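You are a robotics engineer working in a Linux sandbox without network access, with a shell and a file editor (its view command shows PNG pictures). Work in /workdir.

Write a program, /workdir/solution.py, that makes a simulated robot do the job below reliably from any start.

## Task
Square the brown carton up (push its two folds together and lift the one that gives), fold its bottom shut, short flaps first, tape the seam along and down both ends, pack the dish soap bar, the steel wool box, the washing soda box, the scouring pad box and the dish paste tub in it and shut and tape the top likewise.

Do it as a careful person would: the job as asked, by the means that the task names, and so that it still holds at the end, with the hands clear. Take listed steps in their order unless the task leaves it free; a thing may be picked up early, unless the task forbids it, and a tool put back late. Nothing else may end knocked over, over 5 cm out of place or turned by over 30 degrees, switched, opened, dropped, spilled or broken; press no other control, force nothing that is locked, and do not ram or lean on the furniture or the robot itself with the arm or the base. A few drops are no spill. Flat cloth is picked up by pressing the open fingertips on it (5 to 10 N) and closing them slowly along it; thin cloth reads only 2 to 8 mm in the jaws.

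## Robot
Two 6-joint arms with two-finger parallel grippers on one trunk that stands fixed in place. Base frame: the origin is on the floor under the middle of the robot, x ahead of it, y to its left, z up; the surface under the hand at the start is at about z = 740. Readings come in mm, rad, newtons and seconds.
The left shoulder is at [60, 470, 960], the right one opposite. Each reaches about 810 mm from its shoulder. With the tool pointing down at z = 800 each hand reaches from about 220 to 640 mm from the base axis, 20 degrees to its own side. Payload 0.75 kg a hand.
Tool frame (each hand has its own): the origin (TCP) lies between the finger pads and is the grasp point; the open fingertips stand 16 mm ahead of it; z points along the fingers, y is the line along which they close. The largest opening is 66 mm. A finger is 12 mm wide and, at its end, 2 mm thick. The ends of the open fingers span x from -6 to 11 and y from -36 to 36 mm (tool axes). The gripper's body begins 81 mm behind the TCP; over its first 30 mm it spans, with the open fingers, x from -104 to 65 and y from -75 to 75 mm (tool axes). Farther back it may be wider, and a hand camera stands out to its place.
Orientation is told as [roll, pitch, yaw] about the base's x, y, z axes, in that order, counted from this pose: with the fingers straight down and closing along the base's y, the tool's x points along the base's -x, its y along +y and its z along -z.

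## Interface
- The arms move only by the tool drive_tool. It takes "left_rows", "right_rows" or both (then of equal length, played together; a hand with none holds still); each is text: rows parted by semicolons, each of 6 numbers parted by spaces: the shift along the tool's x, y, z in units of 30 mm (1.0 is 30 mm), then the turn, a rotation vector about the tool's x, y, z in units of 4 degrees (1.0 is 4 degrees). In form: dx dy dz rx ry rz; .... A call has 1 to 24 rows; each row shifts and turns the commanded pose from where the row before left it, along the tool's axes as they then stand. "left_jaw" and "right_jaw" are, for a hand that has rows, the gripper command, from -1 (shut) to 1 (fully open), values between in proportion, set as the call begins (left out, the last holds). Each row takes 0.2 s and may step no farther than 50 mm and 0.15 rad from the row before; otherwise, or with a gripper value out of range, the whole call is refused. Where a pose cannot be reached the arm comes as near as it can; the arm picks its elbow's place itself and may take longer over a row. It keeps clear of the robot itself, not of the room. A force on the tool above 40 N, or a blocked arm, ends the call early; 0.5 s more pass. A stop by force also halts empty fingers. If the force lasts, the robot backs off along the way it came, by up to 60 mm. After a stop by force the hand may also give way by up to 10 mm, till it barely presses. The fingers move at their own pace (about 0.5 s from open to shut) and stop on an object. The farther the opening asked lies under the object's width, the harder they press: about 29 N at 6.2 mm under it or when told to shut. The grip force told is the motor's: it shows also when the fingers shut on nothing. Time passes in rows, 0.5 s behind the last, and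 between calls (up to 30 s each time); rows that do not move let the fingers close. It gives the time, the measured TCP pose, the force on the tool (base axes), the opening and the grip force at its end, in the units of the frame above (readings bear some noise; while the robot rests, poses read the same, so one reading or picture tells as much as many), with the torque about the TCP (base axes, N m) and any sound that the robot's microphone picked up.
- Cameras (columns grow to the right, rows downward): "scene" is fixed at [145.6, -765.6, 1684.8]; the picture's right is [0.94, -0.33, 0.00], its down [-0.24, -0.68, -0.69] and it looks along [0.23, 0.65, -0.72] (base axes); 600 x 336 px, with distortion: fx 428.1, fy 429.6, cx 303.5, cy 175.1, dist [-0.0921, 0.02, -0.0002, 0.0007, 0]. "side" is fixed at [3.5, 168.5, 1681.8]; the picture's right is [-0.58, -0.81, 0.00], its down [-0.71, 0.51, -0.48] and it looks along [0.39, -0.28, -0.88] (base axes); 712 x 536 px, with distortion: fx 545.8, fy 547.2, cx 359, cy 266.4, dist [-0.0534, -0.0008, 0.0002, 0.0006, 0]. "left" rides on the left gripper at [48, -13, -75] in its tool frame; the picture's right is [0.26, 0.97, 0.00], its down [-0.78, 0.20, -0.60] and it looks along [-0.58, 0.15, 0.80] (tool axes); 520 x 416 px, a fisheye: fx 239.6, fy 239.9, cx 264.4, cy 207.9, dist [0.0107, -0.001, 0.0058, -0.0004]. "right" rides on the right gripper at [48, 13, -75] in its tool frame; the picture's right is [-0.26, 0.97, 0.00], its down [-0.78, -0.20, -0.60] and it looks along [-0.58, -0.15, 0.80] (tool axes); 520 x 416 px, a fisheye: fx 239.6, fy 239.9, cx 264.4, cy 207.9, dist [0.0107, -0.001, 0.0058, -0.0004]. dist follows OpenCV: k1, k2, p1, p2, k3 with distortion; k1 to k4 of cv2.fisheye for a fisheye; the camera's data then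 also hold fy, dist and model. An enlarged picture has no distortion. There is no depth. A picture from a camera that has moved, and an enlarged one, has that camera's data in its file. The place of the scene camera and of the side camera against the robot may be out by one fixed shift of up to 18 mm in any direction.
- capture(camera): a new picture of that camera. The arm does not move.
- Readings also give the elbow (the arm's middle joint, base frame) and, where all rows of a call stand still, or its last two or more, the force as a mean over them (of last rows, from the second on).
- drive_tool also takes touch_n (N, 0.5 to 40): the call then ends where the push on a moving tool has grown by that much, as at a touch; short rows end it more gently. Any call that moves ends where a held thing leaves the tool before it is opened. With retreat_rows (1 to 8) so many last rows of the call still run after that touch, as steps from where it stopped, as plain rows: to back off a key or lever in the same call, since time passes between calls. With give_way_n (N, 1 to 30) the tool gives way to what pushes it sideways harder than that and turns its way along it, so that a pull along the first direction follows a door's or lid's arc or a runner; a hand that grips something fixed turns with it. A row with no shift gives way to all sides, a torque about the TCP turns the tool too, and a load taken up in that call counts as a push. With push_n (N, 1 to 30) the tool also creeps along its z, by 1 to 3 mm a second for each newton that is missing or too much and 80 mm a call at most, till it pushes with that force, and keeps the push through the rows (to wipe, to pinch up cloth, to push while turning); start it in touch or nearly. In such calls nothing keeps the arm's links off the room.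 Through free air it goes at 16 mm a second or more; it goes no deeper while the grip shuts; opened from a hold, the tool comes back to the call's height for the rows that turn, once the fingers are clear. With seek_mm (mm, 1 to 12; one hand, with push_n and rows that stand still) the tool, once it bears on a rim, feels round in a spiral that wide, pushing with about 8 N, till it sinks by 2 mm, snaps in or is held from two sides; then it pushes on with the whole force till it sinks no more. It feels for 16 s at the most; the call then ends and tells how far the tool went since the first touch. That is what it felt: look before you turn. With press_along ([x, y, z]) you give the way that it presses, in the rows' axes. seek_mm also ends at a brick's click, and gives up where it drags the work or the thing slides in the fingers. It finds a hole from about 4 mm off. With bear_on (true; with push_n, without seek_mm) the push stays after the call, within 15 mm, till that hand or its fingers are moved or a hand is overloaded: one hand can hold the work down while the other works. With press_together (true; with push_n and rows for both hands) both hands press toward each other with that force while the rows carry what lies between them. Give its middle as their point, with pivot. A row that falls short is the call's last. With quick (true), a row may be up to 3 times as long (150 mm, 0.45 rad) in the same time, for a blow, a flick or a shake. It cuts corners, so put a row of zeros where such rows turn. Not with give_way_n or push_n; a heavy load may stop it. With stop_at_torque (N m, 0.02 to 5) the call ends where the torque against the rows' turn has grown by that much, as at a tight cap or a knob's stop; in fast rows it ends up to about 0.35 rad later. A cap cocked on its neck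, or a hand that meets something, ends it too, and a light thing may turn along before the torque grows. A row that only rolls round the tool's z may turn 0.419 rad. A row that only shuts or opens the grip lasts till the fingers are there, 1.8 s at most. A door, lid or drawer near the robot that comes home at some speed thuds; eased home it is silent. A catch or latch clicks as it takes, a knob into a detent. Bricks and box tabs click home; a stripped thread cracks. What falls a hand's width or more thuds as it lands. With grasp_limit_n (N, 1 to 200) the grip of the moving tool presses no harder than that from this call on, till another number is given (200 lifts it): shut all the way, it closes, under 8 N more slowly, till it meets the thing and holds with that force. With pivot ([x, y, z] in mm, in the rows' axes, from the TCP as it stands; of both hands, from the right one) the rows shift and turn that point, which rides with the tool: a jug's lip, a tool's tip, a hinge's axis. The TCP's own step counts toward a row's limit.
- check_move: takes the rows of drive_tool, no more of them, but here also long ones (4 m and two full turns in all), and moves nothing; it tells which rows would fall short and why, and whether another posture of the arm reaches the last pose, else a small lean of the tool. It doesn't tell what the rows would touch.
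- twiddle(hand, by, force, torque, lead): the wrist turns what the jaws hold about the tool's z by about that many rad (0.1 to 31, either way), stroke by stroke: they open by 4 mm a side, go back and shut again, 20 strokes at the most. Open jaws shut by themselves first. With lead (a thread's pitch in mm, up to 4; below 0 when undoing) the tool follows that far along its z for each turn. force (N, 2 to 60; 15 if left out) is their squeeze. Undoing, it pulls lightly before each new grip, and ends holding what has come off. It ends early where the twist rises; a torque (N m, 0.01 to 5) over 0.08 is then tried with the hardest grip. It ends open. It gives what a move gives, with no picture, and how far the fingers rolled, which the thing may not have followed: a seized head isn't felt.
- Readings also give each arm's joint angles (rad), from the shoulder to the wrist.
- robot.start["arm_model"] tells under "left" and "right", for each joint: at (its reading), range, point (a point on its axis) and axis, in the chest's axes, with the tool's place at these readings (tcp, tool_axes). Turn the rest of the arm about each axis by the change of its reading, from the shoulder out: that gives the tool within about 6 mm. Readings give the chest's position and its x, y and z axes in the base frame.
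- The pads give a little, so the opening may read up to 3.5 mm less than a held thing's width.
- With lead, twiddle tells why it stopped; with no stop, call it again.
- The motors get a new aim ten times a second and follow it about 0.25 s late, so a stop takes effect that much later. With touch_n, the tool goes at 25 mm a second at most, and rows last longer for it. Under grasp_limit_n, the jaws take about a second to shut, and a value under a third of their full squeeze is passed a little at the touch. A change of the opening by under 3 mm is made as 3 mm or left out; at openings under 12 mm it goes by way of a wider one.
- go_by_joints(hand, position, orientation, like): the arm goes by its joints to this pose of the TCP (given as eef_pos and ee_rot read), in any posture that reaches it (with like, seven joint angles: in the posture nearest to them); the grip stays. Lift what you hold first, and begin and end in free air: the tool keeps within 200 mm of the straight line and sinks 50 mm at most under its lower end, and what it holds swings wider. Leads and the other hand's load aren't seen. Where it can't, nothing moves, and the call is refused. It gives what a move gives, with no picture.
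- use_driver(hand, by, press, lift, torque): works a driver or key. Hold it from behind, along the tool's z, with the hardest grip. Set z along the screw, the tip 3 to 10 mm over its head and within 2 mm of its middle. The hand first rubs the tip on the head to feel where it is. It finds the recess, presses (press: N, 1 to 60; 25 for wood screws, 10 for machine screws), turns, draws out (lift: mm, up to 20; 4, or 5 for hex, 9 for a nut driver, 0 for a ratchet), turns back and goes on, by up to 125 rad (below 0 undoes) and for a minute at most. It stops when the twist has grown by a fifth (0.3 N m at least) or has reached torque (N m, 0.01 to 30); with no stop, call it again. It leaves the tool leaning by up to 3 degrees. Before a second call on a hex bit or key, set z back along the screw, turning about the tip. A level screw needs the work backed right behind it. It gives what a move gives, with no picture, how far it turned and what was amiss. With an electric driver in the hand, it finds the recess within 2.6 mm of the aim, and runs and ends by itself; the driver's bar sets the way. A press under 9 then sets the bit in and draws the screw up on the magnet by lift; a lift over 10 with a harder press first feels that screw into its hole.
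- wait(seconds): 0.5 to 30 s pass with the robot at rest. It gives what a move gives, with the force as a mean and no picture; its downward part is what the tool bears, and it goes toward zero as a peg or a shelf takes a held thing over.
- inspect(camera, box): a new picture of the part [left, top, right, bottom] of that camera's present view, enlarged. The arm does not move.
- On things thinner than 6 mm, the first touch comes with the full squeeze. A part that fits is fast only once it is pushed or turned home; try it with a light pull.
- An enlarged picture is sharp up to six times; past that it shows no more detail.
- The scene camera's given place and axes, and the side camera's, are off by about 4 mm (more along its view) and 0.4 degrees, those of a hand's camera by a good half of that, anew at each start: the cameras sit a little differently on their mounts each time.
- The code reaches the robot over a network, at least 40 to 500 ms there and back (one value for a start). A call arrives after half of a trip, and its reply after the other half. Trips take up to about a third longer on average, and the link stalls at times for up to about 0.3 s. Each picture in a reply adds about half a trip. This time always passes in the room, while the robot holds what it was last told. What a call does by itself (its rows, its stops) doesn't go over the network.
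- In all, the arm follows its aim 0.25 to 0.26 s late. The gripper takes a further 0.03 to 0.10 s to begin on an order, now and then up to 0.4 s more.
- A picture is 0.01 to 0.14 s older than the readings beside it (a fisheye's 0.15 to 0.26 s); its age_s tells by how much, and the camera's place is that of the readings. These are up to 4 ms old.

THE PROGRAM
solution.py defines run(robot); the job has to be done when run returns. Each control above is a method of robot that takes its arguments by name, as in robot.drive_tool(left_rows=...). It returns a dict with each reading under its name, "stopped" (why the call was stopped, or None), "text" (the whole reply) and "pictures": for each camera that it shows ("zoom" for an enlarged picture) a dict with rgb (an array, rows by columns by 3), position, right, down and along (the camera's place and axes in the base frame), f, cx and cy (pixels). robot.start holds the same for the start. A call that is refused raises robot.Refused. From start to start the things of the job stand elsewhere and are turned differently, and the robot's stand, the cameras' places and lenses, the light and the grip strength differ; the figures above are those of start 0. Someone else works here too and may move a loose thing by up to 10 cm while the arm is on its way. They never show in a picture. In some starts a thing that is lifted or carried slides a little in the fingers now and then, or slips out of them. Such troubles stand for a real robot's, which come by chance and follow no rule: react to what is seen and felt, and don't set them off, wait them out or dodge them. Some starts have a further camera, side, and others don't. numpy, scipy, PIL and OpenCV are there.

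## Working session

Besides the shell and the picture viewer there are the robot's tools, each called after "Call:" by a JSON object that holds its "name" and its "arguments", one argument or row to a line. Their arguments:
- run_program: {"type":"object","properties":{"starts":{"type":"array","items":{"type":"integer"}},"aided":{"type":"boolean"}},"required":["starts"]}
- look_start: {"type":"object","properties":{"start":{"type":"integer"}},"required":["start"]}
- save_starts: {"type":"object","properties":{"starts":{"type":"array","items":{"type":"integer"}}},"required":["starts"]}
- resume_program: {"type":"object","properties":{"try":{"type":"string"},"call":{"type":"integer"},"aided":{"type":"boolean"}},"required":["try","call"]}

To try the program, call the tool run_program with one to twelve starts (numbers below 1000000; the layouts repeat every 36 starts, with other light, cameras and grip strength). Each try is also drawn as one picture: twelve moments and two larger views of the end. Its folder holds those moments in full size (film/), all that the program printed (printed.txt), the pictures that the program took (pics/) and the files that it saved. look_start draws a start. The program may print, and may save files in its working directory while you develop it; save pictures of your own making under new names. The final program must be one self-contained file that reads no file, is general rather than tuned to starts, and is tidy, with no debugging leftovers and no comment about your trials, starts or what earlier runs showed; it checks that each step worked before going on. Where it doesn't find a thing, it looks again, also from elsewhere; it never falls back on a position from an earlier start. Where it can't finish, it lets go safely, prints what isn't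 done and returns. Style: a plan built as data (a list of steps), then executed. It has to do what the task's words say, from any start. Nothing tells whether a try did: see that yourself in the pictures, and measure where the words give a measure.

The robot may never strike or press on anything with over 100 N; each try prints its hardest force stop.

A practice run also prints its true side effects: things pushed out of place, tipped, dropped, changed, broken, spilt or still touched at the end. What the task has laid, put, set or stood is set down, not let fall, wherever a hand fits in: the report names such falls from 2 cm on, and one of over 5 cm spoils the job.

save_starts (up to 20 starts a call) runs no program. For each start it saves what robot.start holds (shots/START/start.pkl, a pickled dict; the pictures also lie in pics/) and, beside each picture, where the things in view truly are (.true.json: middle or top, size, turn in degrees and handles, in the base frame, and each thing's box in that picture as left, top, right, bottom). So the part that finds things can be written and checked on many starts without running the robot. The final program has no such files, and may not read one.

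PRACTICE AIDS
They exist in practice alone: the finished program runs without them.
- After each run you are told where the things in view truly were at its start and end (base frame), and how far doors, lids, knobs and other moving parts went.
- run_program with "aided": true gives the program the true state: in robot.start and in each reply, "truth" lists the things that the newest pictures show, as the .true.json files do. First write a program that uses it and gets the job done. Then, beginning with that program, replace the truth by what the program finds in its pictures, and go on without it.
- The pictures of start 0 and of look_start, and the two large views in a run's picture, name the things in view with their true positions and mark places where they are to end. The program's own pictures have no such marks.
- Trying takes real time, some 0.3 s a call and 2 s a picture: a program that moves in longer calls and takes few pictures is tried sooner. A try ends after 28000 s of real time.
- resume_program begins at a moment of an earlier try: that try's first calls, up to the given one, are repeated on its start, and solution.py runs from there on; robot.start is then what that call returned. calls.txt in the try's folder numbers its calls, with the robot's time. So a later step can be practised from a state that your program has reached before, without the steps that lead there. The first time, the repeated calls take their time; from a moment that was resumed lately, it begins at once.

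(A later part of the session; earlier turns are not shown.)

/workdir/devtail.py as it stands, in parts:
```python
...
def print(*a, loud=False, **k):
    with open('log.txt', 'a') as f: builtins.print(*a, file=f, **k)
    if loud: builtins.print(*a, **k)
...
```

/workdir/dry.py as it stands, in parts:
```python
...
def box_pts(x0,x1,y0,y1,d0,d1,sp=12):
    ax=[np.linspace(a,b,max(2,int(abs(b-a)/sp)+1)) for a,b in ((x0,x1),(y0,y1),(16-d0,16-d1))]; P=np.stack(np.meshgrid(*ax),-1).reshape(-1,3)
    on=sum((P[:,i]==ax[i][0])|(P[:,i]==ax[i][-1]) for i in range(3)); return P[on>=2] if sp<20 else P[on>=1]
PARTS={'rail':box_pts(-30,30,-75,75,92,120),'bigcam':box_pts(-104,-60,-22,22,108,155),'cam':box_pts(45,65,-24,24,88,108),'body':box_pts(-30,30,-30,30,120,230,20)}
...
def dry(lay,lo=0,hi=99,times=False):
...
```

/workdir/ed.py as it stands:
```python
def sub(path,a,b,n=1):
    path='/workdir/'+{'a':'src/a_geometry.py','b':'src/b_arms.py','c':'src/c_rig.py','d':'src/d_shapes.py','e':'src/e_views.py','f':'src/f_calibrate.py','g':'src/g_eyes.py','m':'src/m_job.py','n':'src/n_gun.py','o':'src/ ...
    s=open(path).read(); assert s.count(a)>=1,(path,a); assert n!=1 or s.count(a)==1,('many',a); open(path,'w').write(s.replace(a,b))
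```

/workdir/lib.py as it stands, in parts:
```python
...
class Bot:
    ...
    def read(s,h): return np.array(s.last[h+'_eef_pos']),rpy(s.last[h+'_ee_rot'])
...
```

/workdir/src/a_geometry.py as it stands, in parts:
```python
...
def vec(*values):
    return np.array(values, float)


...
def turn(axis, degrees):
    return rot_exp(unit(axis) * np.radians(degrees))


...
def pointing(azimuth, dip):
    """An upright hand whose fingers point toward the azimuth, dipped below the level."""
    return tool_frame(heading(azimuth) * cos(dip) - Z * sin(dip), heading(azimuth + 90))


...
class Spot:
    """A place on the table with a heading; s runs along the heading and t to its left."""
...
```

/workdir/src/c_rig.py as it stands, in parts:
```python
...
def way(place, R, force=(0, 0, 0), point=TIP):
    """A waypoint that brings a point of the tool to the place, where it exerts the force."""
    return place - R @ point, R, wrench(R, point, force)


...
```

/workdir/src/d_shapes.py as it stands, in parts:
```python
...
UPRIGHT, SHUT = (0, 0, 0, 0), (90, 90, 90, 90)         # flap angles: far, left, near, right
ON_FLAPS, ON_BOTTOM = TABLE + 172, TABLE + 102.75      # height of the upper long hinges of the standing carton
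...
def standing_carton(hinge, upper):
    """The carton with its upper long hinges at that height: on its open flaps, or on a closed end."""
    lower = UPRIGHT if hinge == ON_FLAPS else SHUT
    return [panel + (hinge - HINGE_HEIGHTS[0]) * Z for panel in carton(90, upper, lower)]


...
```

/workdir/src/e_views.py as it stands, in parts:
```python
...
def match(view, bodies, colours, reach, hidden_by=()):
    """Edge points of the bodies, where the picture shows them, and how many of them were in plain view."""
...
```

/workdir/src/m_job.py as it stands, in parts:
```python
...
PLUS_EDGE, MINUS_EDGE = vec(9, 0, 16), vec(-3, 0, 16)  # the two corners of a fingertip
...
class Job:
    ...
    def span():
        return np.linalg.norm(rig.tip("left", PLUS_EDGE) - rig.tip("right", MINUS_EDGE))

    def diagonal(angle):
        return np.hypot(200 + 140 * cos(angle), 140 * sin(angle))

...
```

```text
truly, at the end (base frame, mm): brown carton middle [418.0, 28.0, 742.0], turned -89.0 degrees; dish soap bar middle [329.0, -247.0, 755.0], turned -96.0 degrees; brown carton inside top [373.0, 28.0, 813.0], turned -89.0 degrees; steel wool box middle [405.0, -239.0, 760.0], turned -87.0 degrees; washing soda box middle [503.0, -219.0, 758.0], turned -88.0 degrees; scouring pad box middle [710.0, -228.0, 759.0], turned 3.0 degrees; dish paste tub middle [613.0, -216.0, 759.0], turned -34.0 degrees; brown carton right bottom flap middle [337.0, -72.0, 814.0], turned to 0.2 degrees (shut 90.0, open 0.0); brown carton left bottom flap middle [334.0, 131.0, 814.0], turned to 0.0 degrees (shut 90.0, open 0.0); brown carton back bottom flap middle [332.0, 32.0, 885.0], turned to 0.1 degrees (shut 90.0, open 0.0); brown carton right wall middle [420.0, -71.0, 814.0], turned to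 92.2 degrees (shut 90.0, open 0.0); brown carton left wall middle [416.0, 133.0, 814.0], turned to 92.2 degrees (shut 90.0, open 0.0); brown carton back wall middle [418.0, 34.0, 885.0], turned to 87.8 degrees (shut 90.0, open 0.0); brown carton left top flap middle [498.0, 135.0, 814.0], turned to 0.1 degrees (shut 90.0, open 0.0); brown carton right top flap middle [502.0, -69.0, 814.0], turned to 0.2 degrees (shut 90.0, open 0.0); brown carton back top flap middle [504.0, 36.0, 885.0], turned to 0.2 degrees (shut 90.0, open 0.0)
truly, parts that move: brown carton left bottom flap turns from 90 (shut) to 0 (open) degrees: 0 at the start, 0 to 0 on the way, 0 at the end; brown carton front bottom flap turns from 90 (shut) to 0 (open) degrees: 0 at the start, 0 to 0.2 on the way, 0.2 at the end; brown carton right bottom flap turns from 90 (shut) to 0 (open) degrees: -0 at the start, -0.1 to 0.2 on the way, 0.2 at the end; brown carton back bottom flap turns from 90 (shut) to 0 (open) degrees: 0 at the start, 0 to 0.1 on the way, 0.1 at the end; brown carton right wall turns from 90 (shut) to 0 (open) degrees: 2 at the start, 2 to 135 on the way, 92.2 at the end; brown carton left wall turns from 90 (shut) to 0 (open) degrees: 2 at the start, 2 to 135 on the way, 92.2 at the end; brown carton back wall turns from 90 (shut) to 0 (open) degrees: 178 at the start, 45 to 178 on the way, 87.8 at the end; brown carton right top flap turns from 90 (shut) to 0 (open) degrees: -0 at the start, -0.1 to 0.2 on the way, 0.2 at the end

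start 22: the program ran to its end; ended at 367 s after 174 calls; force stops 0; side effects: none; picture: runs/070_start22/film.png
truly, at the start (base frame, mm): brown carton middle [470.0, 93.0, 742.0], turned -100.0 degrees; dish soap bar middle [331.0, -239.0, 755.0], turned -134.0 degrees; brown carton inside top [426.0, 101.0, 813.0], turned -100.0 degrees; steel wool box middle [426.0, -202.0, 760.0], turned -106.0 degrees; washing soda box middle [507.0, -212.0, 758.0], turned -96.0 degrees; scouring pad box middle [587.0, -255.0, 759.0], turned -91.0 degrees; dish paste tub middle [686.0, -267.0, 759.0], turned 128.0 degrees; brown carton left bottom flap middle [394.0, 138.0, 748.0], turned to 0.0 degrees (shut 90.0, open 0.0); brown carton front bottom flap middle [385.0, 109.0, 742.0], turned to 0.0 degrees (shut 90.0, open 0.0); brown carton back bottom flap middle [360.0, -29.0, 751.0], turned to 0.0 degrees (shut 90.0, open 0.0); brown carton left wall middle [475.0, 123.0, 748.0], turned to 2.0 degrees (shut 90.0, open 0.0); purple t-shirt middle [537.0, -655.0, 762.0], its own corners (two of the hem, then the upper outer ends) [[504.0, -675.0, 746.0], [485.0, -664.0, 742.0], [557.0, -708.0, 743.0], [466.0, -607.0, 741.0]], the middle of its top edge [580.0, -638.0, 744.0], 25% lying open; brown carton back wall middle [445.0, -44.0, 751.0], turned to 178.0 degrees (shut 90.0, open 0.0); brown carton left top flap middle [556.0, 109.0, 748.0], turned to 0.0 degrees (shut 90.0, open 0.0); brown carton front top flap middle [555.0, 78.0, 742.0], turned to 0.0 degrees (shut 90.0, open 0.0); brown carton back top flap middle [530.0, -60.0, 751.0], turned to 0.0 degrees (shut 90.0, open 0.0)
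truly, at the end (base frame, mm): brown carton middle [410.0, 36.0, 742.0], turned -92.0 degrees; dish soap bar middle [331.0, -239.0, 755.0], turned -134.0 degrees; brown carton inside top [366.0, 37.0, 813.0], turned -92.0 degrees; steel wool box middle [425.0, -237.0, 760.0], turned -95.0 degrees; washing soda box middle [507.0, -217.0, 758.0], turned -90.0 degrees; scouring pad box middle [587.0, -255.0, 759.0], turned -91.0 degrees; dish paste tub middle [686.0, -267.0, 759.0], turned 128.0 degrees; brown carton left bottom flap middle [332.0, 143.0, 814.0], turned to -0.1 degrees (shut 90.0, open 0.0); brown carton back bottom flap middle [324.0, 44.0, 885.0], turned to 0.1 degrees (shut 90.0, open 0.0); brown carton right bottom flap middle [324.0, -60.0, 814.0], turned to 0.2 degrees (shut 90.0, open 0.0); brown carton left wall middle [414.0, 140.0, 814.0], turned to 92.1 degrees (shut 90.0, open 0.0); brown carton back wall middle [411.0, 41.0, 885.0], turned to 87.9 degrees (shut 90.0, open 0.0); brown carton right wall middle [407.0, -64.0, 814.0], turned to 92.1 degrees (shut 90.0, open 0.0); brown carton left top flap middle [497.0, 137.0, 814.0], turned to 0.0 degrees (shut 90.0, open 0.0); brown carton back top flap middle [497.0, 37.0, 885.0], turned to 0.1 degrees (shut 90.0, open 0.0); brown carton right top flap middle [489.0, -67.0, 814.0], turned to 0.1 degrees (shut 90.0, open 0.0)
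truly, parts that move: brown carton left bottom flap turns from 90 (shut) to 0 (open) degrees: 0 at the start, -0.1 to 0 on the way, -0.1 at the end; brown carton front bottom flap turns from 90 (shut) to 0 (open) degrees: 0 at the start, 0 to 0.5 on the way, 0.4 at the end; brown carton back bottom flap turns from 90 (shut) to 0 (open) degrees: 0 at the start, 0 to 0.1 on the way, 0.1 at the end; brown carton left wall turns from 90 (shut) to 0 (open) degrees: 2 at the start, 2 to 135 on the way, 92.1 at the end; brown carton back wall turns from 90 (shut) to 0 (open) degrees: 178 at the start, 45 to 178 on the way, 87.9 at the end; brown carton left top flap turns from 90 (shut) to 0 (open) degrees: 0 at the start, 0 to 0 on the way, 0 at the end; brown carton front top flap turns from 90 (shut) to 0 (open) degrees: 0 at the start, 0 to 0.1 on the way, 0.1 at the end; brown carton back top flap turns from 90 (shut) to 0 (open) degrees: 0 at the start, 0 to 0.1 on the way, 0.1 at the end

start 9: the program ran to its end; ended at 384 s after 186 calls; force stops 0; side effects: none; picture: runs/070_start9/film.png
truly, at the start (base frame, mm): dish soap bar middle [300.0, -273.0, 755.0], turned -92.0 degrees; brown carton inside top [347.0, 30.0, 813.0], turned -97.0 degrees; steel wool box middle [392.0, -272.0, 760.0], turned -70.0 degrees; washing soda box middle [615.0, -294.0, 758.0], turned 95.0 degrees; scouring pad box middle [541.0, -250.0, 759.0], turned -98.0 degrees; dish paste tub middle [689.0, -299.0, 759.0], turned -2.0 degrees; brown carton left bottom flap middle [313.0, 65.0, 748.0], turned to 0.0 degrees (shut 90.0, open 0.0); brown carton left wall middle [395.0, 54.0, 748.0], turned to 2.0 degrees (shut 90.0, open 0.0); folded blue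 t-shirt middle [411.0, -474.0, 770.0], turned -89.0 degrees; brown carton front bottom flap middle [305.0, 36.0, 742.0], turned to 0.0 degrees (shut 90.0, open 0.0); folded cream t-shirt middle [417.0, -469.0, 750.0], turned -91.0 degrees; brown carton left top flap middle [477.0, 44.0, 748.0], turned to 0.0 degrees (shut 90.0, open 0.0); brown carton front top flap middle [477.0, 14.0, 742.0], turned to 0.0 degrees (shut 90.0, open 0.0); brown carton back bottom flap middle [287.0, -103.0, 751.0], turned to 0.0 degrees (shut 90.0, open 0.0); brown carton back wall middle [373.0, -114.0, 751.0], turned to 178.0 degrees (shut 90.0, open 0.0); brown carton right top flap middle [451.0, -155.0, 744.0], turned to -0.0 degrees (shut 90.0, open 0.0)
truly, at the end (base frame, mm): brown carton middle [419.0, -21.0, 742.0], turned -90.0 degrees; dish soap bar middle [300.0, -274.0, 755.0], turned -92.0 degrees; brown carton inside top [375.0, -22.0, 813.0], turned -90.0 degrees; steel wool box middle [401.0, -282.0, 760.0], turned -78.0 degrees; washing soda box middle [615.0, -294.0, 758.0], turned 95.0 degrees; scouring pad box middle [553.0, -252.0, 759.0], turned -107.0 degrees; dish paste tub middle [689.0, -299.0, 759.0], turned -2.0 degrees; brown carton back bottom flap middle [333.0, -16.0, 885.0], turned to 0.1 degrees (shut 90.0, open 0.0); brown carton right bottom flap middle [337.0, -121.0, 814.0], turned to 0.3 degrees (shut 90.0, open 0.0); brown carton back wall middle [419.0, -16.0, 885.0], turned to 87.9 degrees (shut 90.0, open 0.0); brown carton right wall middle [420.0, -121.0, 814.0], turned to 92.1 degrees (shut 90.0, open 0.0); brown carton back top flap middle [506.0, -16.0, 885.0], turned to 0.1 degrees (shut 90.0, open 0.0); brown carton left bottom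 flap middle [337.0, 83.0, 814.0], turned to -0.0 degrees (shut 90.0, open 0.0); brown carton right top flap middle [502.0, -120.0, 814.0], turned to 0.1 degrees (shut 90.0, open 0.0); brown carton left wall middle [419.0, 83.0, 814.0], turned to 92.1 degrees (shut 90.0, open 0.0); brown carton left top flap middle [501.0, 83.0, 814.0], turned to 0.0 degrees (shut 90.0, open 0.0)
truly, parts that move: brown carton left bottom flap turns from 90 (shut) to 0 (open) degrees: 0 at the start, 0 to 0 on the way, -0 at the end; brown carton left wall turns from 90 (shut) to 0 (open) degrees: 2 at the start, 2 to 135 on the way, 92.1 at the end; brown carton front bottom flap turns from 90 (shut) to 0 (open) degrees: 0 at the start, 0 to 0.4 on the way, 0.4 at the end; brown carton left top flap turns from 90 (shut) to 0 (open) degrees: 0 at the start, 0 to 0 on the way, 0 at the end; brown carton front top flap turns from 90 (shut) to 0 (open) degrees: 0 at the start, 0 to 0.1 on the way, 0.1 at the end; brown carton back bottom flap turns from 90 (shut) to 0 (open) degrees: 0 at the start, 0 to 0.1 on the way, 0.1 at the end; brown carton back wall turns from 90 (shut) to 0 (open) degrees: 178 at the start, 45 to 178 on the way, 87.9 at the end; brown carton right top flap turns from 90 (shut) to 0 (open) degrees: -0 at the start, -0 to 0.1 on the way, 0.1 at the end

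start 10: the program ran to its end; ended at 389 s after 183 calls; force stops 0; side effects: none; picture: runs/070_start10/film.png
truly, at the start (base frame, mm): dish soap bar middle [320.0, -115.0, 755.0], turned 85.0 degrees; brown carton inside top [329.0, 186.0, 813.0], turned -81.0 degrees; steel wool box middle [407.0, -114.0, 760.0], turned 84.0 degrees; washing soda box middle [475.0, -113.0, 758.0], turned -90.0 degrees; scouring pad box middle [629.0, -116.0, 759.0], turned -62.0 degrees; dish paste tub middle [674.0, -222.0, 759.0], turned -164.0 degrees; brown carton front bottom flap middle [288.0, 179.0, 742.0], turned to 0.0 degrees (shut 90.0, open 0.0); brown carton left bottom flap middle [287.0, 210.0, 748.0], turned to 0.0 degrees (shut 90.0, open 0.0); brown carton left wall middle [368.0, 222.0, 748.0], turned to 2.0 degrees (shut 90.0, open 0.0); brown carton back bottom flap middle [309.0, 41.0, 751.0], turned to 0.0 degrees (shut 90.0, open 0.0); brown carton back wall middle [395.0, 54.0, 751.0], turned to 178.0 degrees (shut 90.0, open 0.0); brown carton right wall middle [399.0, 24.0, 744.0], turned to 2.0 degrees (shut 90.0, open 0.0); brown carton left top flap middle [450.0, 235.0, 748.0], turned to 0.0 degrees (shut 90.0, open 0.0); brown carton front top flap middle [458.0, 206.0, 742.0], turned to 0.0 degrees (shut 90.0, open 0.0); brown carton back top flap middle [480.0, 68.0, 751.0], turned to 0.0 degrees (shut 90.0, open 0.0); purple t-shirt middle [537.0, -555.0, 762.0], its own corners (two of the hem, then the upper outer ends) [[504.0, -575.0, 746.0], [485.0, -564.0, 742.0], [557.0, -608.0, 743.0], [466.0, -507.0, 741.0]], the middle of its top edge [580.0, -538.0, 744.0], 25% lying open
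truly, at the end (base frame, mm): brown carton middle [409.0, 128.0, 742.0], turned -92.0 degrees; dish soap bar middle [321.0, -123.0, 755.0], turned 90.0 degrees; steel wool box middle [406.0, -132.0, 760.0], turned 96.0 degrees; washing soda box middle [480.0, -119.0, 758.0], turned -92.0 degrees; scouring pad box middle [629.0, -116.0, 759.0], turned -62.0 degrees; dish paste tub middle [674.0, -222.0, 759.0], turned -164.0 degrees; brown carton back bottom flap middle [323.0, 136.0, 885.0], turned to 0.0 degrees (shut 90.0, open 0.0); brown carton back wall middle [409.0, 133.0, 885.0], turned to 87.8 degrees (shut 90.0, open 0.0); brown carton left bottom flap middle [330.0, 235.0, 814.0], turned to -0.0 degrees (shut 90.0, open 0.0); brown carton left wall middle [413.0, 232.0, 814.0], turned to 92.2 degrees (shut 90.0, open 0.0); brown carton back top flap middle [495.0, 130.0, 885.0], turned to 0.0 degrees (shut 90.0, open 0.0); brown carton left top flap middle [495.0, 229.0, 814.0], turned to 0.0 degrees (shut 90.0, open 0.0); folded blue t-shirt middle [461.0, -324.0, 770.0], turned -89.0 degrees; brown carton right bottom flap middle [323.0, 32.0, 814.0], turned to 0.3 degrees (shut 90.0, open 0.0); brown carton right wall middle [405.0, 29.0, 814.0], turned to 92.2 degrees (shut 90.0, open 0.0); brown carton front bottom flap middle [323.0, 131.0, 742.0], turned to 0.3 degrees (shut 90.0, open 0.0)
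truly, parts that move: brown carton front bottom flap turns from 90 (shut) to 0 (open) degrees: 0 at the start, 0 to 0.4 on the way, 0.3 at the end; brown carton left bottom flap turns from 90 (shut) to 0 (open) degrees: 0 at the start, 0 to 0 on the way, -0 at the end; brown carton left wall turns from 90 (shut) to 0 (open) degrees: 2 at the start, 2 to 135 on the way, 92.2 at the end; brown carton back bottom flap turns from 90 (shut) to 0 (open) degrees: 0 at the start, 0 to 0 on the way, 0 at the end; brown carton back wall turns from 90 (shut) to 0 (open) degrees: 178 at the start, 45 to 178 on the way, 87.8 at the end; brown carton right wall turns from 90 (shut) to 0 (open) degrees: 2 at the start, 2 to 135 on the way, 92.2 at the end; brown carton left top flap turns from 90 (shut) to 0 (open) degrees: 0 at the start, 0 to 0 on the way, 0 at the end; brown carton front top flap turns from 90 (shut) to 0 (open) degrees: 0 at the start, 0 to 0.2 on the way, 0.2 at the end

start 15: the program ran to its end; ended at 414 s after 194 calls; force stops 0; side effects: none; picture: runs/070_start15/film.png
truly, at the start (base frame, mm): dish soap bar middle [302.0, -247.0, 755.0], turned -91.0 degrees; brown carton inside top [405.0, 171.0, 813.0], turned -78.0 degrees; steel wool box middle [395.0, -116.0, 760.0], turned -85.0 degrees; washing soda box middle [503.0, -111.0, 758.0], turned -88.0 degrees; scouring pad box middle [579.0, -131.0, 759.0], turned -95.0 degrees; dish paste tub middle [665.0, -203.0, 759.0], turned 176.0 degrees; brown carton left bottom flap middle [362.0, 193.0, 748.0], turned to 0.0 degrees (shut 90.0, open 0.0); brown carton front bottom flap middle [364.0, 162.0, 742.0], turned to 0.0 degrees (shut 90.0, open 0.0); brown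 carton left wall middle [442.0, 209.0, 748.0], turned to 2.0 degrees (shut 90.0, open 0.0); brown carton back bottom flap middle [393.0, 25.0, 751.0], turned to 0.0 degrees (shut 90.0, open 0.0); brown carton left top flap middle [523.0, 226.0, 748.0], turned to 0.0 degrees (shut 90.0, open 0.0); brown carton back wall middle [477.0, 43.0, 751.0], turned to 178.0 degrees (shut 90.0, open 0.0); brown carton front top flap middle [533.0, 198.0, 742.0], turned to 0.0 degrees (shut 90.0, open 0.0); brown carton back top flap middle [562.0, 61.0, 751.0], turned to 0.0 degrees (shut 90.0, open 0.0); purple t-shirt middle [537.0, -555.0, 762.0], its own corners (two of the hem, then the upper outer ends) [[504.0, -575.0, 746.0], [485.0, -564.0, 742.0], [557.0, -608.0, 743.0], [466.0, -507.0, 741.0]], the middle of its top edge [580.0, -538.0, 744.0], 25% lying open; red tape gun middle [680.0, 109.0, 769.0], turned 89.0 degrees
truly, at the end (base frame, mm): brown carton middle [413.0, 130.0, 742.0], turned -90.0 degrees; dish soap bar middle [302.0, -247.0, 755.0], turned -91.0 degrees; steel wool box middle [396.0, -134.0, 760.0], turned -87.0 degrees; washing soda box middle [506.0, -116.0, 758.0], turned -91.0 degrees; scouring pad box middle [579.0, -131.0, 759.0], turned -95.0 degrees; dish paste tub middle [665.0, -203.0, 759.0], turned 176.0 degrees; brown carton back bottom flap middle [327.0, 136.0, 885.0], turned to 0.1 degrees (shut 90.0, open 0.0); brown carton back wall middle [413.0, 136.0, 885.0], turned to 87.8 degrees (shut 90.0, open 0.0); brown carton left bottom flap middle [331.0, 235.0, 814.0], turned to -0.1 degrees (shut 90.0, open 0.0); brown carton left wall middle [414.0, 235.0, 814.0], turned to 92.2 degrees (shut 90.0, open 0.0); brown carton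 back top flap middle [500.0, 135.0, 885.0], turned to 0.1 degrees (shut 90.0, open 0.0); brown carton left top flap middle [496.0, 234.0, 814.0], turned to 0.0 degrees (shut 90.0, open 0.0); brown carton right bottom flap middle [331.0, 31.0, 814.0], turned to 0.3 degrees (shut 90.0, open 0.0); folded blue t-shirt middle [461.0, -324.0, 770.0], turned -89.0 degrees; brown carton right wall middle [413.0, 31.0, 814.0], turned to 92.2 degrees (shut 90.0, open 0.0); brown carton front bottom flap middle [327.0, 130.0, 742.0], turned to 0.4 degrees (shut 90.0, open 0.0)
truly, parts that move: brown carton left bottom flap turns from 90 (shut) to 0 (open) degrees: 0 at the start, -0.1 to 0 on the way, -0.1 at the end; brown carton front bottom flap turns from 90 (shut) to 0 (open) degrees: 0 at the start, 0 to 0.4 on the way, 0.4 at the end; brown carton left wall turns from 90 (shut) to 0 (open) degrees: 2 at the start, 2 to 135 on the way, 92.2 at the end; brown carton back bottom flap turns from 90 (shut) to 0 (open) degrees: 0 at the start, 0 to 0.1 on the way, 0.1 at the end; brown carton left top flap turns from 90 (shut) to 0 (open) degrees: 0 at the start, 0 to 0 on the way, 0 at the end; brown carton back wall turns from 90 (shut) to 0 (open) degrees: 178 at the start, 45 to 178 on the way, 87.8 at the end; brown carton front top flap turns from 90 (shut) to 0 (open) degrees: 0 at the start, 0 to 0.2 on the way, 0.2 at the end; brown carton back top flap turns from 90 (shut) to 0 (open) degrees: 0 at the start, 0 to 0.1 on the way, 0.1 at the end

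start 24: the program ran to its end; ended at 342 s after 170 calls; force stops 0; side effects: none; picture: runs/070_start24/film.png
truly, at the start (base frame, mm): brown carton middle [308.0, 212.0, 742.0], turned -85.0 degrees; dish soap bar middle [297.0, -90.0, 755.0], turned -92.0 degrees; brown carton inside top [264.0, 208.0, 813.0], turned -85.0 degrees; steel wool box middle [373.0, -79.0, 760.0], turned -95.0 degrees; washing soda box middle [460.0, -71.0, 758.0], turned -87.0 degrees; scouring pad box middle [595.0, -99.0, 759.0], turned -114.0 degrees; dish paste tub middle [596.0, -249.0, 759.0], turned -94.0 degrees; brown carton left top flap middle [388.0, 250.0, 748.0], turned to 0.0 degrees (shut 90.0, open 0.0); brown carton front top flap middle [394.0, 220.0, 742.0], turned to 0.0 degrees (shut 90.0, open 0.0); brown carton left wall middle [306.0, 242.0, 748.0], turned to 2.0 degrees (shut 90.0, open 0.0); brown carton back top flap middle [407.0, 81.0, 751.0], turned to 0.0 degrees (shut 90.0, open 0.0); brown carton left bottom flap middle [223.0, 234.0, 748.0], turned to 0.0 degrees (shut 90.0, open 0.0); brown carton back wall middle [321.0, 73.0, 751.0], turned to 178.0 degrees (shut 90.0, open 0.0); brown carton front bottom flap middle [222.0, 204.0, 742.0], turned to 0.0 degrees (shut 90.0, open 0.0); red tape gun middle [600.0, 167.0, 769.0], turned 94.0 degrees; brown carton right bottom flap middle [242.0, 35.0, 744.0], turned to -0.0 degrees (shut 90.0, open 0.0)
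truly, at the end (base frame, mm): brown carton middle [403.0, 179.0, 742.0], turned -90.0 degrees; dish soap bar middle [297.0, -90.0, 755.0], turned -92.0 degrees; brown carton inside top [358.0, 179.0, 813.0], turned -90.0 degrees; steel wool box middle [373.0, -83.0, 760.0], turned -93.0 degrees; washing soda box middle [460.0, -74.0, 758.0], turned -86.0 degrees; scouring pad box middle [595.0, -99.0, 759.0], turned -114.0 degrees; dish paste tub middle [596.0, -249.0, 759.0], turned -94.0 degrees; brown carton back bottom flap middle [316.0, 184.0, 885.0], turned to 0.0 degrees (shut 90.0, open 0.0); brown carton back wall middle [403.0, 184.0, 885.0], turned to 87.8 degrees (shut 90.0, open 0.0); brown carton back top flap middle [489.0, 185.0, 885.0], turned to 0.0 degrees (shut 90.0, open 0.0); brown carton left bottom flap middle [319.0, 283.0, 814.0], turned to -0.0 degrees (shut 90.0, open 0.0); brown carton left wall middle [402.0, 283.0, 814.0], turned to 92.2 degrees (shut 90.0, open 0.0); brown carton left top flap middle [484.0, 284.0, 814.0], turned to -0.0 degrees (shut 90.0, open 0.0); folded blue t-shirt middle [411.0, -274.0, 770.0], turned -89.0 degrees; brown carton right bottom flap middle [321.0, 79.0, 814.0], turned to 0.3 degrees (shut 90.0, open 0.0); brown carton right wall middle [403.0, 80.0, 814.0], turned to 92.2 degrees (shut 90.0, open 0.0)
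truly, parts that move: brown carton left top flap turns from 90 (shut) to 0 (open) degrees: 0 at the start, 0 to 0 on the way, -0 at the end; brown carton front top flap turns from 90 (shut) to 0 (open) degrees: 0 at the start, 0 to 0.4 on the way, 0.3 at the end; brown carton left wall turns from 90 (shut) to 0 (open) degrees: 2 at the start, 2 to 135 on the way, 92.2 at the end; brown carton back top flap turns from 90 (shut) to 0 (open) degrees: 0 at the start, 0 to 0 on the way, 0 at the end; brown carton left bottom flap turns from 90 (shut) to 0 (open) degrees: 0 at the start, -0.1 to 0 on the way, -0 at the end; brown carton back wall turns from 90 (shut) to 0 (open) degrees: 178 at the start, 45 to 178 on the way, 87.8 at the end; brown carton front bottom flap turns from 90 (shut) to 0 (open) degrees: 0 at the start, 0 to 0.4 on the way, 0.4 at the end; brown carton right bottom flap turns from 90 (shut) to 0 (open) degrees: -0 at the start, -0 to 0.3 on the way, 0.3 at the end

start 4: the program ran to its end; ended at 328 s after 169 calls; force stops 1, the hardest at 40 N; side effects: none; picture: runs/070_start4/film.png
truly, at the start (base frame, mm): brown carton middle [331.0, 3.0, 742.0], turned -67.0 degrees; dish soap bar middle [287.0, -303.0, 755.0], turned -93.0 degrees; brown carton inside top [290.0, -14.0, 813.0], turned -67.0 degrees; steel wool box middle [367.0, -307.0, 760.0], turned -88.0 degrees; washing soda box middle [455.0, -281.0, 758.0], turned -94.0 degrees; scouring pad box middle [537.0, -305.0, 759.0], turned -91.0 degrees; dish paste tub middle [617.0, -327.0, 759.0], turned 61.0 degrees; folded blue t-shirt middle [411.0, -474.0, 770.0], turned -89.0 degrees; folded cream t-shirt middle [417.0, -469.0, 750.0], turned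 -91.0 degrees; brown carton left wall middle [319.0, 31.0, 748.0], turned to 2.0 degrees (shut 90.0, open 0.0); brown carton left top flap middle [395.0, 63.0, 748.0], turned to 0.0 degrees (shut 90.0, open 0.0); brown carton front top flap middle [411.0, 36.0, 742.0], turned to 0.0 degrees (shut 90.0, open 0.0); brown carton left bottom flap middle [243.0, -1.0, 748.0], turned to 0.0 degrees (shut 90.0, open 0.0); brown carton front bottom flap middle [251.0, -30.0, 742.0], turned to 0.0 degrees (shut 90.0, open 0.0); brown carton back wall middle [385.0, -126.0, 751.0], turned to 178.0 degrees (shut 90.0, open 0.0); brown carton back top flap middle [465.0, -93.0, 751.0], turned to 0.0 degrees (shut 90.0, open 0.0)
truly, at the end (base frame, mm): brown carton middle [427.0, -18.0, 742.0], turned -90.0 degrees; dish soap bar middle [287.0, -303.0, 755.0], turned -93.0 degrees; brown carton inside top [382.0, -17.0, 813.0], turned -90.0 degrees; steel wool box middle [367.0, -307.0, 760.0], turned -88.0 degrees; washing soda box middle [455.0, -288.0, 758.0], turned -92.0 degrees; scouring pad box middle [537.0, -305.0, 759.0], turned -91.0 degrees; dish paste tub middle [617.0, -327.0, 759.0], turned 61.0 degrees; brown carton back bottom flap middle [341.0, -12.0, 885.0], turned to 0.0 degrees (shut 90.0, open 0.0); brown carton right bottom flap middle [344.0, -116.0, 814.0], turned to 0.2 degrees (shut 90.0, open 0.0); brown carton back wall middle [427.0, -13.0, 885.0], turned to 87.9 degrees (shut 90.0, open 0.0); brown carton right wall middle [426.0, -117.0, 814.0], turned to 92.1 degrees (shut 90.0, open 0.0); brown carton back top flap middle [513.0, -13.0, 885.0], turned to 0.0 degrees (shut 90.0, open 0.0); brown carton right top flap middle [509.0, -118.0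, 814.0], turned to 0.0 degrees (shut 90.0, open 0.0); brown carton left bottom flap middle [345.0, 87.0, 814.0], turned to 0.0 degrees (shut 90.0, open 0.0); brown carton left wall middle [428.0, 87.0, 814.0], turned to 92.1 degrees (shut 90.0, open 0.0); brown carton left top flap middle [510.0, 86.0, 814.0], turned to 0.0 degrees (shut 90.0, open 0.0)
truly, parts that move: brown carton left wall turns from 90 (shut) to 0 (open) degrees: 2 at the start, 2 to 135 on the way, 92.1 at the end; brown carton left top flap turns from 90 (shut) to 0 (open) degrees: 0 at the start, 0 to 0 on the way, 0 at the end; brown carton front top flap turns from 90 (shut) to 0 (open) degrees: 0 at the start, 0 to 0.1 on the way, 0.1 at the end; brown carton left bottom flap turns from 90 (shut) to 0 (open) degrees: 0 at the start, 0 to 0 on the way, 0 at the end; brown carton front bottom flap turns from 90 (shut) to 0 (open) degrees: 0 at the start, 0 to 0.2 on the way, 0.2 at the end; brown carton back wall turns from 90 (shut) to 0 (open) degrees: 178 at the start, 45 to 178 on the way, 87.9 at the end; brown carton back top flap turns from 90 (shut) to 0 (open) degrees: 0 at the start, 0 to 0 on the way, 0 at the end; brown carton back bottom flap turns from 90 (shut) to 0 (open) degrees: 0 at the start, 0 to 0 on the way, 0 at the end
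```

```bash
cd /workdir
python3 - <<'E'
import re,glob,collections
tab=collections.defaultdict(list)
for s in (0,33,5,20,32,22,9,10,15,24,4):
    L=open(f'runs/070_start{s}/log.txt').read().split('\n')
    for l in L:
        m=re.match(r'(\(\d+, \d+\) \d+) z0.*s0 ([\d.]+) F (\S+) (\S+) ok=(\w+) \| ang (\S+) tilt (\S+) ds (\S+)',l)
        if m: tab[m[1]].append(f"{'!' if m[5]!='True' else ''}{float(m[6]):.0f}/{m[7]}/{float(m[8]):.0f}" if m[6]!='None' else '?')
    print(s,[re.sub(r'#\d+ ','',l.split(':')[0]) for l in L if re.match(r'#\d+ (no proof|proof|up)',l)])
for k,v in tab.items(): print(k,' '.join(f'{x:9s}' for x in v))
E
grep -h '^(20, 30) 20' runs/070_start{0,33,5,20,32,4}/log.txt | cut -c1-150
```

```text
0 ['proof', 'up', 'proof', 'up']
33 ['proof', 'up']
5 ['no proof', 'up', 'proof', 'up']
20 ['proof', 'up']
32 ['no proof', 'up', 'proof', 'up']
22 ['proof', 'up']
9 ['proof', 'up']
10 ['proof', 'up']
15 ['proof', 'up']
24 ['proof', 'up']
4 ['proof', 'up']
(20, 30) 20 11/0/-2   11/0/-2   12/1/-2   2/4/-2    11/0/-2   12/0/-2   11/0/-2   12/0/-2   11/0/-2   11/0/-2   10/0/-2  
(20, 30) 14 12/0/-2   10/0/-2   2/3/-1    2/4/-1    10/0/-2   12/0/-2   11/0/-2   12/0/-2   2/3/-2    10/0/-2   10/0/-2  
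(20, 30) 26 12/0/-2   12/0/-2   2/4/-5    2/5/-36   11/0/-2   12/0/-2   2/4/-6    2/0/-0    12/1/-2   11/0/-1   11/0/-2  
(16, 30) 20 12/0/-2   10/0/-2   10/0/-1   9/0/-1    11/0/-2   12/0/-2   11/0/-2   12/0/-2   10/0/-1   10/0/-1   10/0/-1  
(25, 30) 20 12/0/-2   11/0/-2   2/3/-6    8/0/-1    11/0/-1   12/1/-2   2/3/-2    10/0/-1   2/3/-1    9/0/-1    10/0/-1  
(20, 25) 20 11/0/-2   11/0/-2   11/1/-1   9/0/-1    11/0/-2   12/0/-2   10/0/-2   9/0/-2    2/3/-2    8/0/-1    10/0/-2  
(20, 35) 20 12/0/-2   12/0/-2   10/0/-2   9/0/-2    12/0/-1   12/1/-2   10/0/-2   10/0/-2   10/0/-1   9/0/-1    2/0/-45  
(25, 35) 17 12/1/-2   11/0/-1   11/0/-1   2/3/-2    12/0/-1   12/1/-2   10/1/-1   10/0/-2   2/0/-37   10/0/-1   !2/0/0   
(16, 25) 24 12/0/-2   12/0/-2   11/0/-2   9/1/-1    11/0/-2   12/0/-2   11/0/-2   9/0/-2    11/0/-2   2/0/0     10/0/-2  
(20, 30) 20 z0 739.4 738.5 z1 738.4 738.2 s0 337.6 F 26 -25 ok=True | ang 11.4 tilt 0 ds -2.1 ze 768 F 23 [  1. -20.  -4.] dy -2 1
(20, 30) 20 z0 739.3 744.3 z1 739.1 739.1 s0 339.9 F 26 -28 ok=True | ang 11.1 tilt 0 ds -1.9 ze 769 F 26 [  3. -19.  -2.] dy 1 1
(20, 30) 20 z0 742.0 738.9 z1 739.8 739.0 s0 337.0 F 25 -26 ok=True | ang 11.6 tilt 1 ds -1.9 ze 769 F 22 [  6. -19.  -3.] dy -5 -2
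(20, 30) 20 z0 740.9 740.3 z1 743.6 739.8 s0 329.9 F 19 -22 ok=True | ang 2.0 tilt 4 ds -2.4 ze 769 F 19 [  5. -20.  -3.] dy -8 3
(20, 30) 20 z0 737.7 743.2 z1 737.3 738.0 s0 338.2 F 25 -26 ok=True | ang 10.9 tilt 0 ds -1.6 ze 768 F 24 [  1. -21.  -2.] dy -2 -0
(20, 30) 20 z0 739.4 740.3 z1 739.6 740.5 s0 338.6 F 29 -28 ok=True | ang 10.1 tilt 0 ds -1.6 ze 768 F 29 [  3. -23.  -2.] dy -1 1
```

```bash
cd /workdir && sed -n '/^fold/,$p' runs/070_start0/log.txt | cut -c1-170; grep -B1 -h 'stopped' runs/070_start33/log.txt | cut -c1-130;  for s in 5 32; do grep -h -E 'squeezed|no proof' runs/070_start$s/log.txt | cut -c1-170; done; grep -h ' proof:' runs/070_start{20,22,9}/log.txt | cut -c1-170
```

```text
fold 2.6427083898771975
   eyes #133 flat carton: [409.58, 85.0, 90.65] 1.0 498
#142 squeezed: l[409.8 256.6 742.7] d[ 2.1 -3.9  2.6] F[-5. 21.  8.] r[418.  -90.9 741. ] d[ 6.1 -0.9  2.9] F[ -2. -24.   5.]  box[405.  73. 746.] 89 tilt0
#145 proof: l[412.8 247.4 746.2] d[4.9 4.4 6.1] F[-8. 20. 14.] r[411.6 -85.6 805.6] d[ 0.2 -4.4 -4.8] F[ -1. -16.  -2.]  box[410.   74.5 777.5] 90 tilt11
  [146] stopped in row 11 (left hand): the force on the tool passed its limit at 44 N (the readings are from after the stop); the commanded pose is now the measured one
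#147 up: l[418.6 240.  747.2] d[0. 0. 0.] F[2. 0. 4.] r[424.8 -79.6 854.2] d[0. 0. 0.] F[ 2. -1.  2.]  box[415.   73.5 801. ] 90 tilt19
   eyes #151 lying carton: [417.69, 79.06, 90.57, 2.5] 1.0 508
   eyes #158 flat carton: [408.43, 85.37, 88.65] 1.0 494
#167 squeezed: l[415.9 261.2 740.6] d[3.2 0.4 0.1] F[-3. 28.  5.] r[408.5 -85.4 741.6] d[4.  4.  3.9] F[ -1. -28.   4.]  box[405.   78.  746.5] 88 tilt0
#170 proof: l[415.8 248.9 740.8] d[3.5 5.7 0.3] F[-5. 23. 10.] r[404.9 -78.2 811. ] d[0.4 2.2 0.9] F[ -2. -14.   0.] Lw=32 box[404.5  75.  781.5] 88 tilt0
#173 up: l[418.7 199.8 742.2] d[7.4 8.1 0.2] F[-4. 14.  8.] r[411.5  -0.5 881.2] d[ 4.8  7.2 31.7] F[-7. -6. 19.] Lw=96 box[407.   89.5 817.5] 86 tilt2
   eyes #185 lying carton: [412.38, 94.89, 87.76, 92.13] 0.85 409
   eyes #77 dish soap bar: [322.99, -162.76, 345.97] 0.77
  [80] stopped in row 6 (right hand): the force on the tool passed its limit at 40 N (the readings are from after the stop); the c
#147 squeezed: l[407.6 186.  746.2] d[ 0.6 -8.6  6.1] F[-5. 20.  8.] r[ 411.7 -153.9  741.8] d[2.1 2.1 3.7] F[ -4. -22.   4.]  box[411.5  23.  746. ] 91 tilt0
#150 no proof: l[407.2 167.  753.6] d[ -0.1 -10.   13.4] F[-7. 10.  9.] r[ 400.7 -139.1  805.1] d[-8.4  7.9 -5.4] F[-0. -4. -6.]  box[414.5  35.5 777. ] 92 tilt11
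#171 squeezed: l[417.3 192.2 741.2] d[4.  0.  0.7] F[-3. 32.  8.] r[ 412.2 -154.8  742.4] d[5.8 3.2 4.6] F[ -3. -31.  10.]  box[413.   21.5 746.5] 89 tilt0
#158 squeezed: l[411.5 187.3 741.8] d[ 1.1 -3.8  1.7] F[-2. 26. 10.] r[ 417.1 -161.4  741. ] d[ 4.2 -1.9  3. ] F[ -4. -30.   7.]  box[410.5  14.  746. ] 90 tilt0
#161 no proof: l[413.8 167.4 749.6] d[ 3.2 -6.   9.3] F[-5. 13. 12.] r[ 410.2 -150.3  805.4] d[-2.2  0.3 -5.1] F[ -1. -11.  -4.]  box[415.   22.  777.5] 91 tilt11
#183 squeezed: l[412.  191.6 741.4] d[ 2.5 -1.8  0.9] F[-1. 31.  9.] r[ 417.2 -156.6  742.8] d[2.9 0.3 5.1] F[ -7. -33.  10.]  box[410.   18.5 746.5] 91 tilt0
#157 proof: l[403.7 187.6 740.2] d[3.1 3.7 0.2] F[-8. 21.  6.] r[ 420.3 -140.   811.8] d[ 2.9 -0.1  1.3] F[  0. -14.   1.] Lw=32 box[408.  24. 781.] 93 tilt0
#159 proof: l[414.1 187.4 740.2] d[2.5 3.9 0.1] F[-6. 19.  1.] r[ 404.9 -140.4  811.1] d[-0.9  0.2  0.6] F[ -2. -15.   1.] Lw=32 box[408.  22. 781.] 88 tilt0
#171 proof: l[415.  140.4 741.6] d[2.2 5.8 1.5] F[-10.  26.  12.] r[ 413.5 -189.4  811.9] d[0.6 0.2 1.4] F[ -1. -12.  -1.] Lw=31 box[411. -24. 780.] 90 tilt0
```

```bash
cd /workdir && python3 - <<'E'
from ed import sub
sub('m','-newtons * flat.along - 3 * Z, PLUS_EDGE)','-newtons * flat.along - (3 + newtons / 7) * Z, PLUS_EDGE)')
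sub('m','(((20, 30), 20), ((24, 34), 24), ((17, 27), 22), ((20, 32), 27), ((22, 28), 17))','(((16, 30), 20), ((16, 34), 19), ((14, 27), 22), ((19, 32), 17), ((15, 30), 15))')
sub('m','max(30, fold + 15)','max(33, fold + 15)')
sub('m','expected = span() - diagonal(first) + diagonal(proof)','expected = min(span() - diagonal(first), 0) + diagonal(proof)')
E
cat > pk.py <<'E'
import sys; sys.argv=['x','-q']
exec(open('/workdir/dry.py').read().split("class World")[0])
import itertools
box=Spot(vec(0,0),0)  # s=x, t=y (far side +y)
panels=standing_carton(ON_BOTTOM,UPRIGHT)
P2={k:v for k,v in PARTS.items()}; P2['body']=box_pts(-30,30,-30,30,120,230,8)
P2={k:box_pts(*a,5) for k,a in dict(rail=(-30,30,-75,75,92,120),bigcam=(-104,-60,-22,22,108,155),cam=(45,65,-24,24,88,108),body=(-30,30,-30,30,120,230)).items()}
def clear(P):
    # distance to the tube of walls+flaps (top 912.75)
    d=[]
    for ax,half,top in ((0,101.75,909.25),(1,71.75,912.75)):
        e=np.abs(np.abs(P[:,ax])-half)-1.75; h=P[:,2]-top
        out=np.abs(P[:,ax])-(half-1.75)
        d.append(np.where(h>0,np.hypot(np.maximum(e,0),h),np.where(out<0,-out,np.maximum(-out,h))).min())
    return min(d)
def pose(s,t,z,dip,lam,tw=0):
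    R=turn(Z,tw)@turn(Y,-lam)@pointing(90,dip); return way(vec(s,t,z),R)
def margins(*a):
    p,R,_=pose(*a); return {k:clear(p+P@R.T) for k,P in P2.items()}
if __name__=='__main__':
  for s,z in ((0,780),(0,786),(35,784),(42,784),(50,784),(50,790),(53,821),(45,821)):
    best=max(((min(margins(s,t,z,dip,lam).values()),t,dip,lam) for t in (40,44,48,52) for dip in range(52,72,3) for lam in ((0,) if s==0 else range(8,27,3))))
    print(s,z,np.round(best,1),{k:round(v) for k,v in margins(s,best[1],z,*best[2:]).items()})
E
python3 pk.py
```

```text
0 780 [ 5. 52. 58.  0.] {'rail': 25, 'bigcam': 5, 'cam': 12, 'body': 7}
0 786 [ 9.5 52.  58.   0. ] {'rail': 25, 'bigcam': 10, 'cam': 12, 'body': 10}
35 784 [ 3.4 52.  58.  11. ] {'rail': 4, 'bigcam': 3, 'cam': 12, 'body': 4}
42 784 [ 1.5 40.  61.  14. ] {'rail': 2, 'bigcam': 3, 'cam': 3, 'body': 2}
50 784 [-1.6 40.  61.  20. ] {'rail': 3, 'bigcam': -2, 'cam': 3, 'body': -1}
50 790 [ 1.5 40.  61.  20. ] {'rail': 3, 'bigcam': 2, 'cam': 3, 'body': 2}
53 821 [14.6 40.  70.  23. ] {'rail': 15, 'bigcam': 15, 'cam': 15, 'body': 38}
45 821 [15.4 52.  61.  26. ] {'rail': 18, 'bigcam': 17, 'cam': 15, 'body': 23}
```

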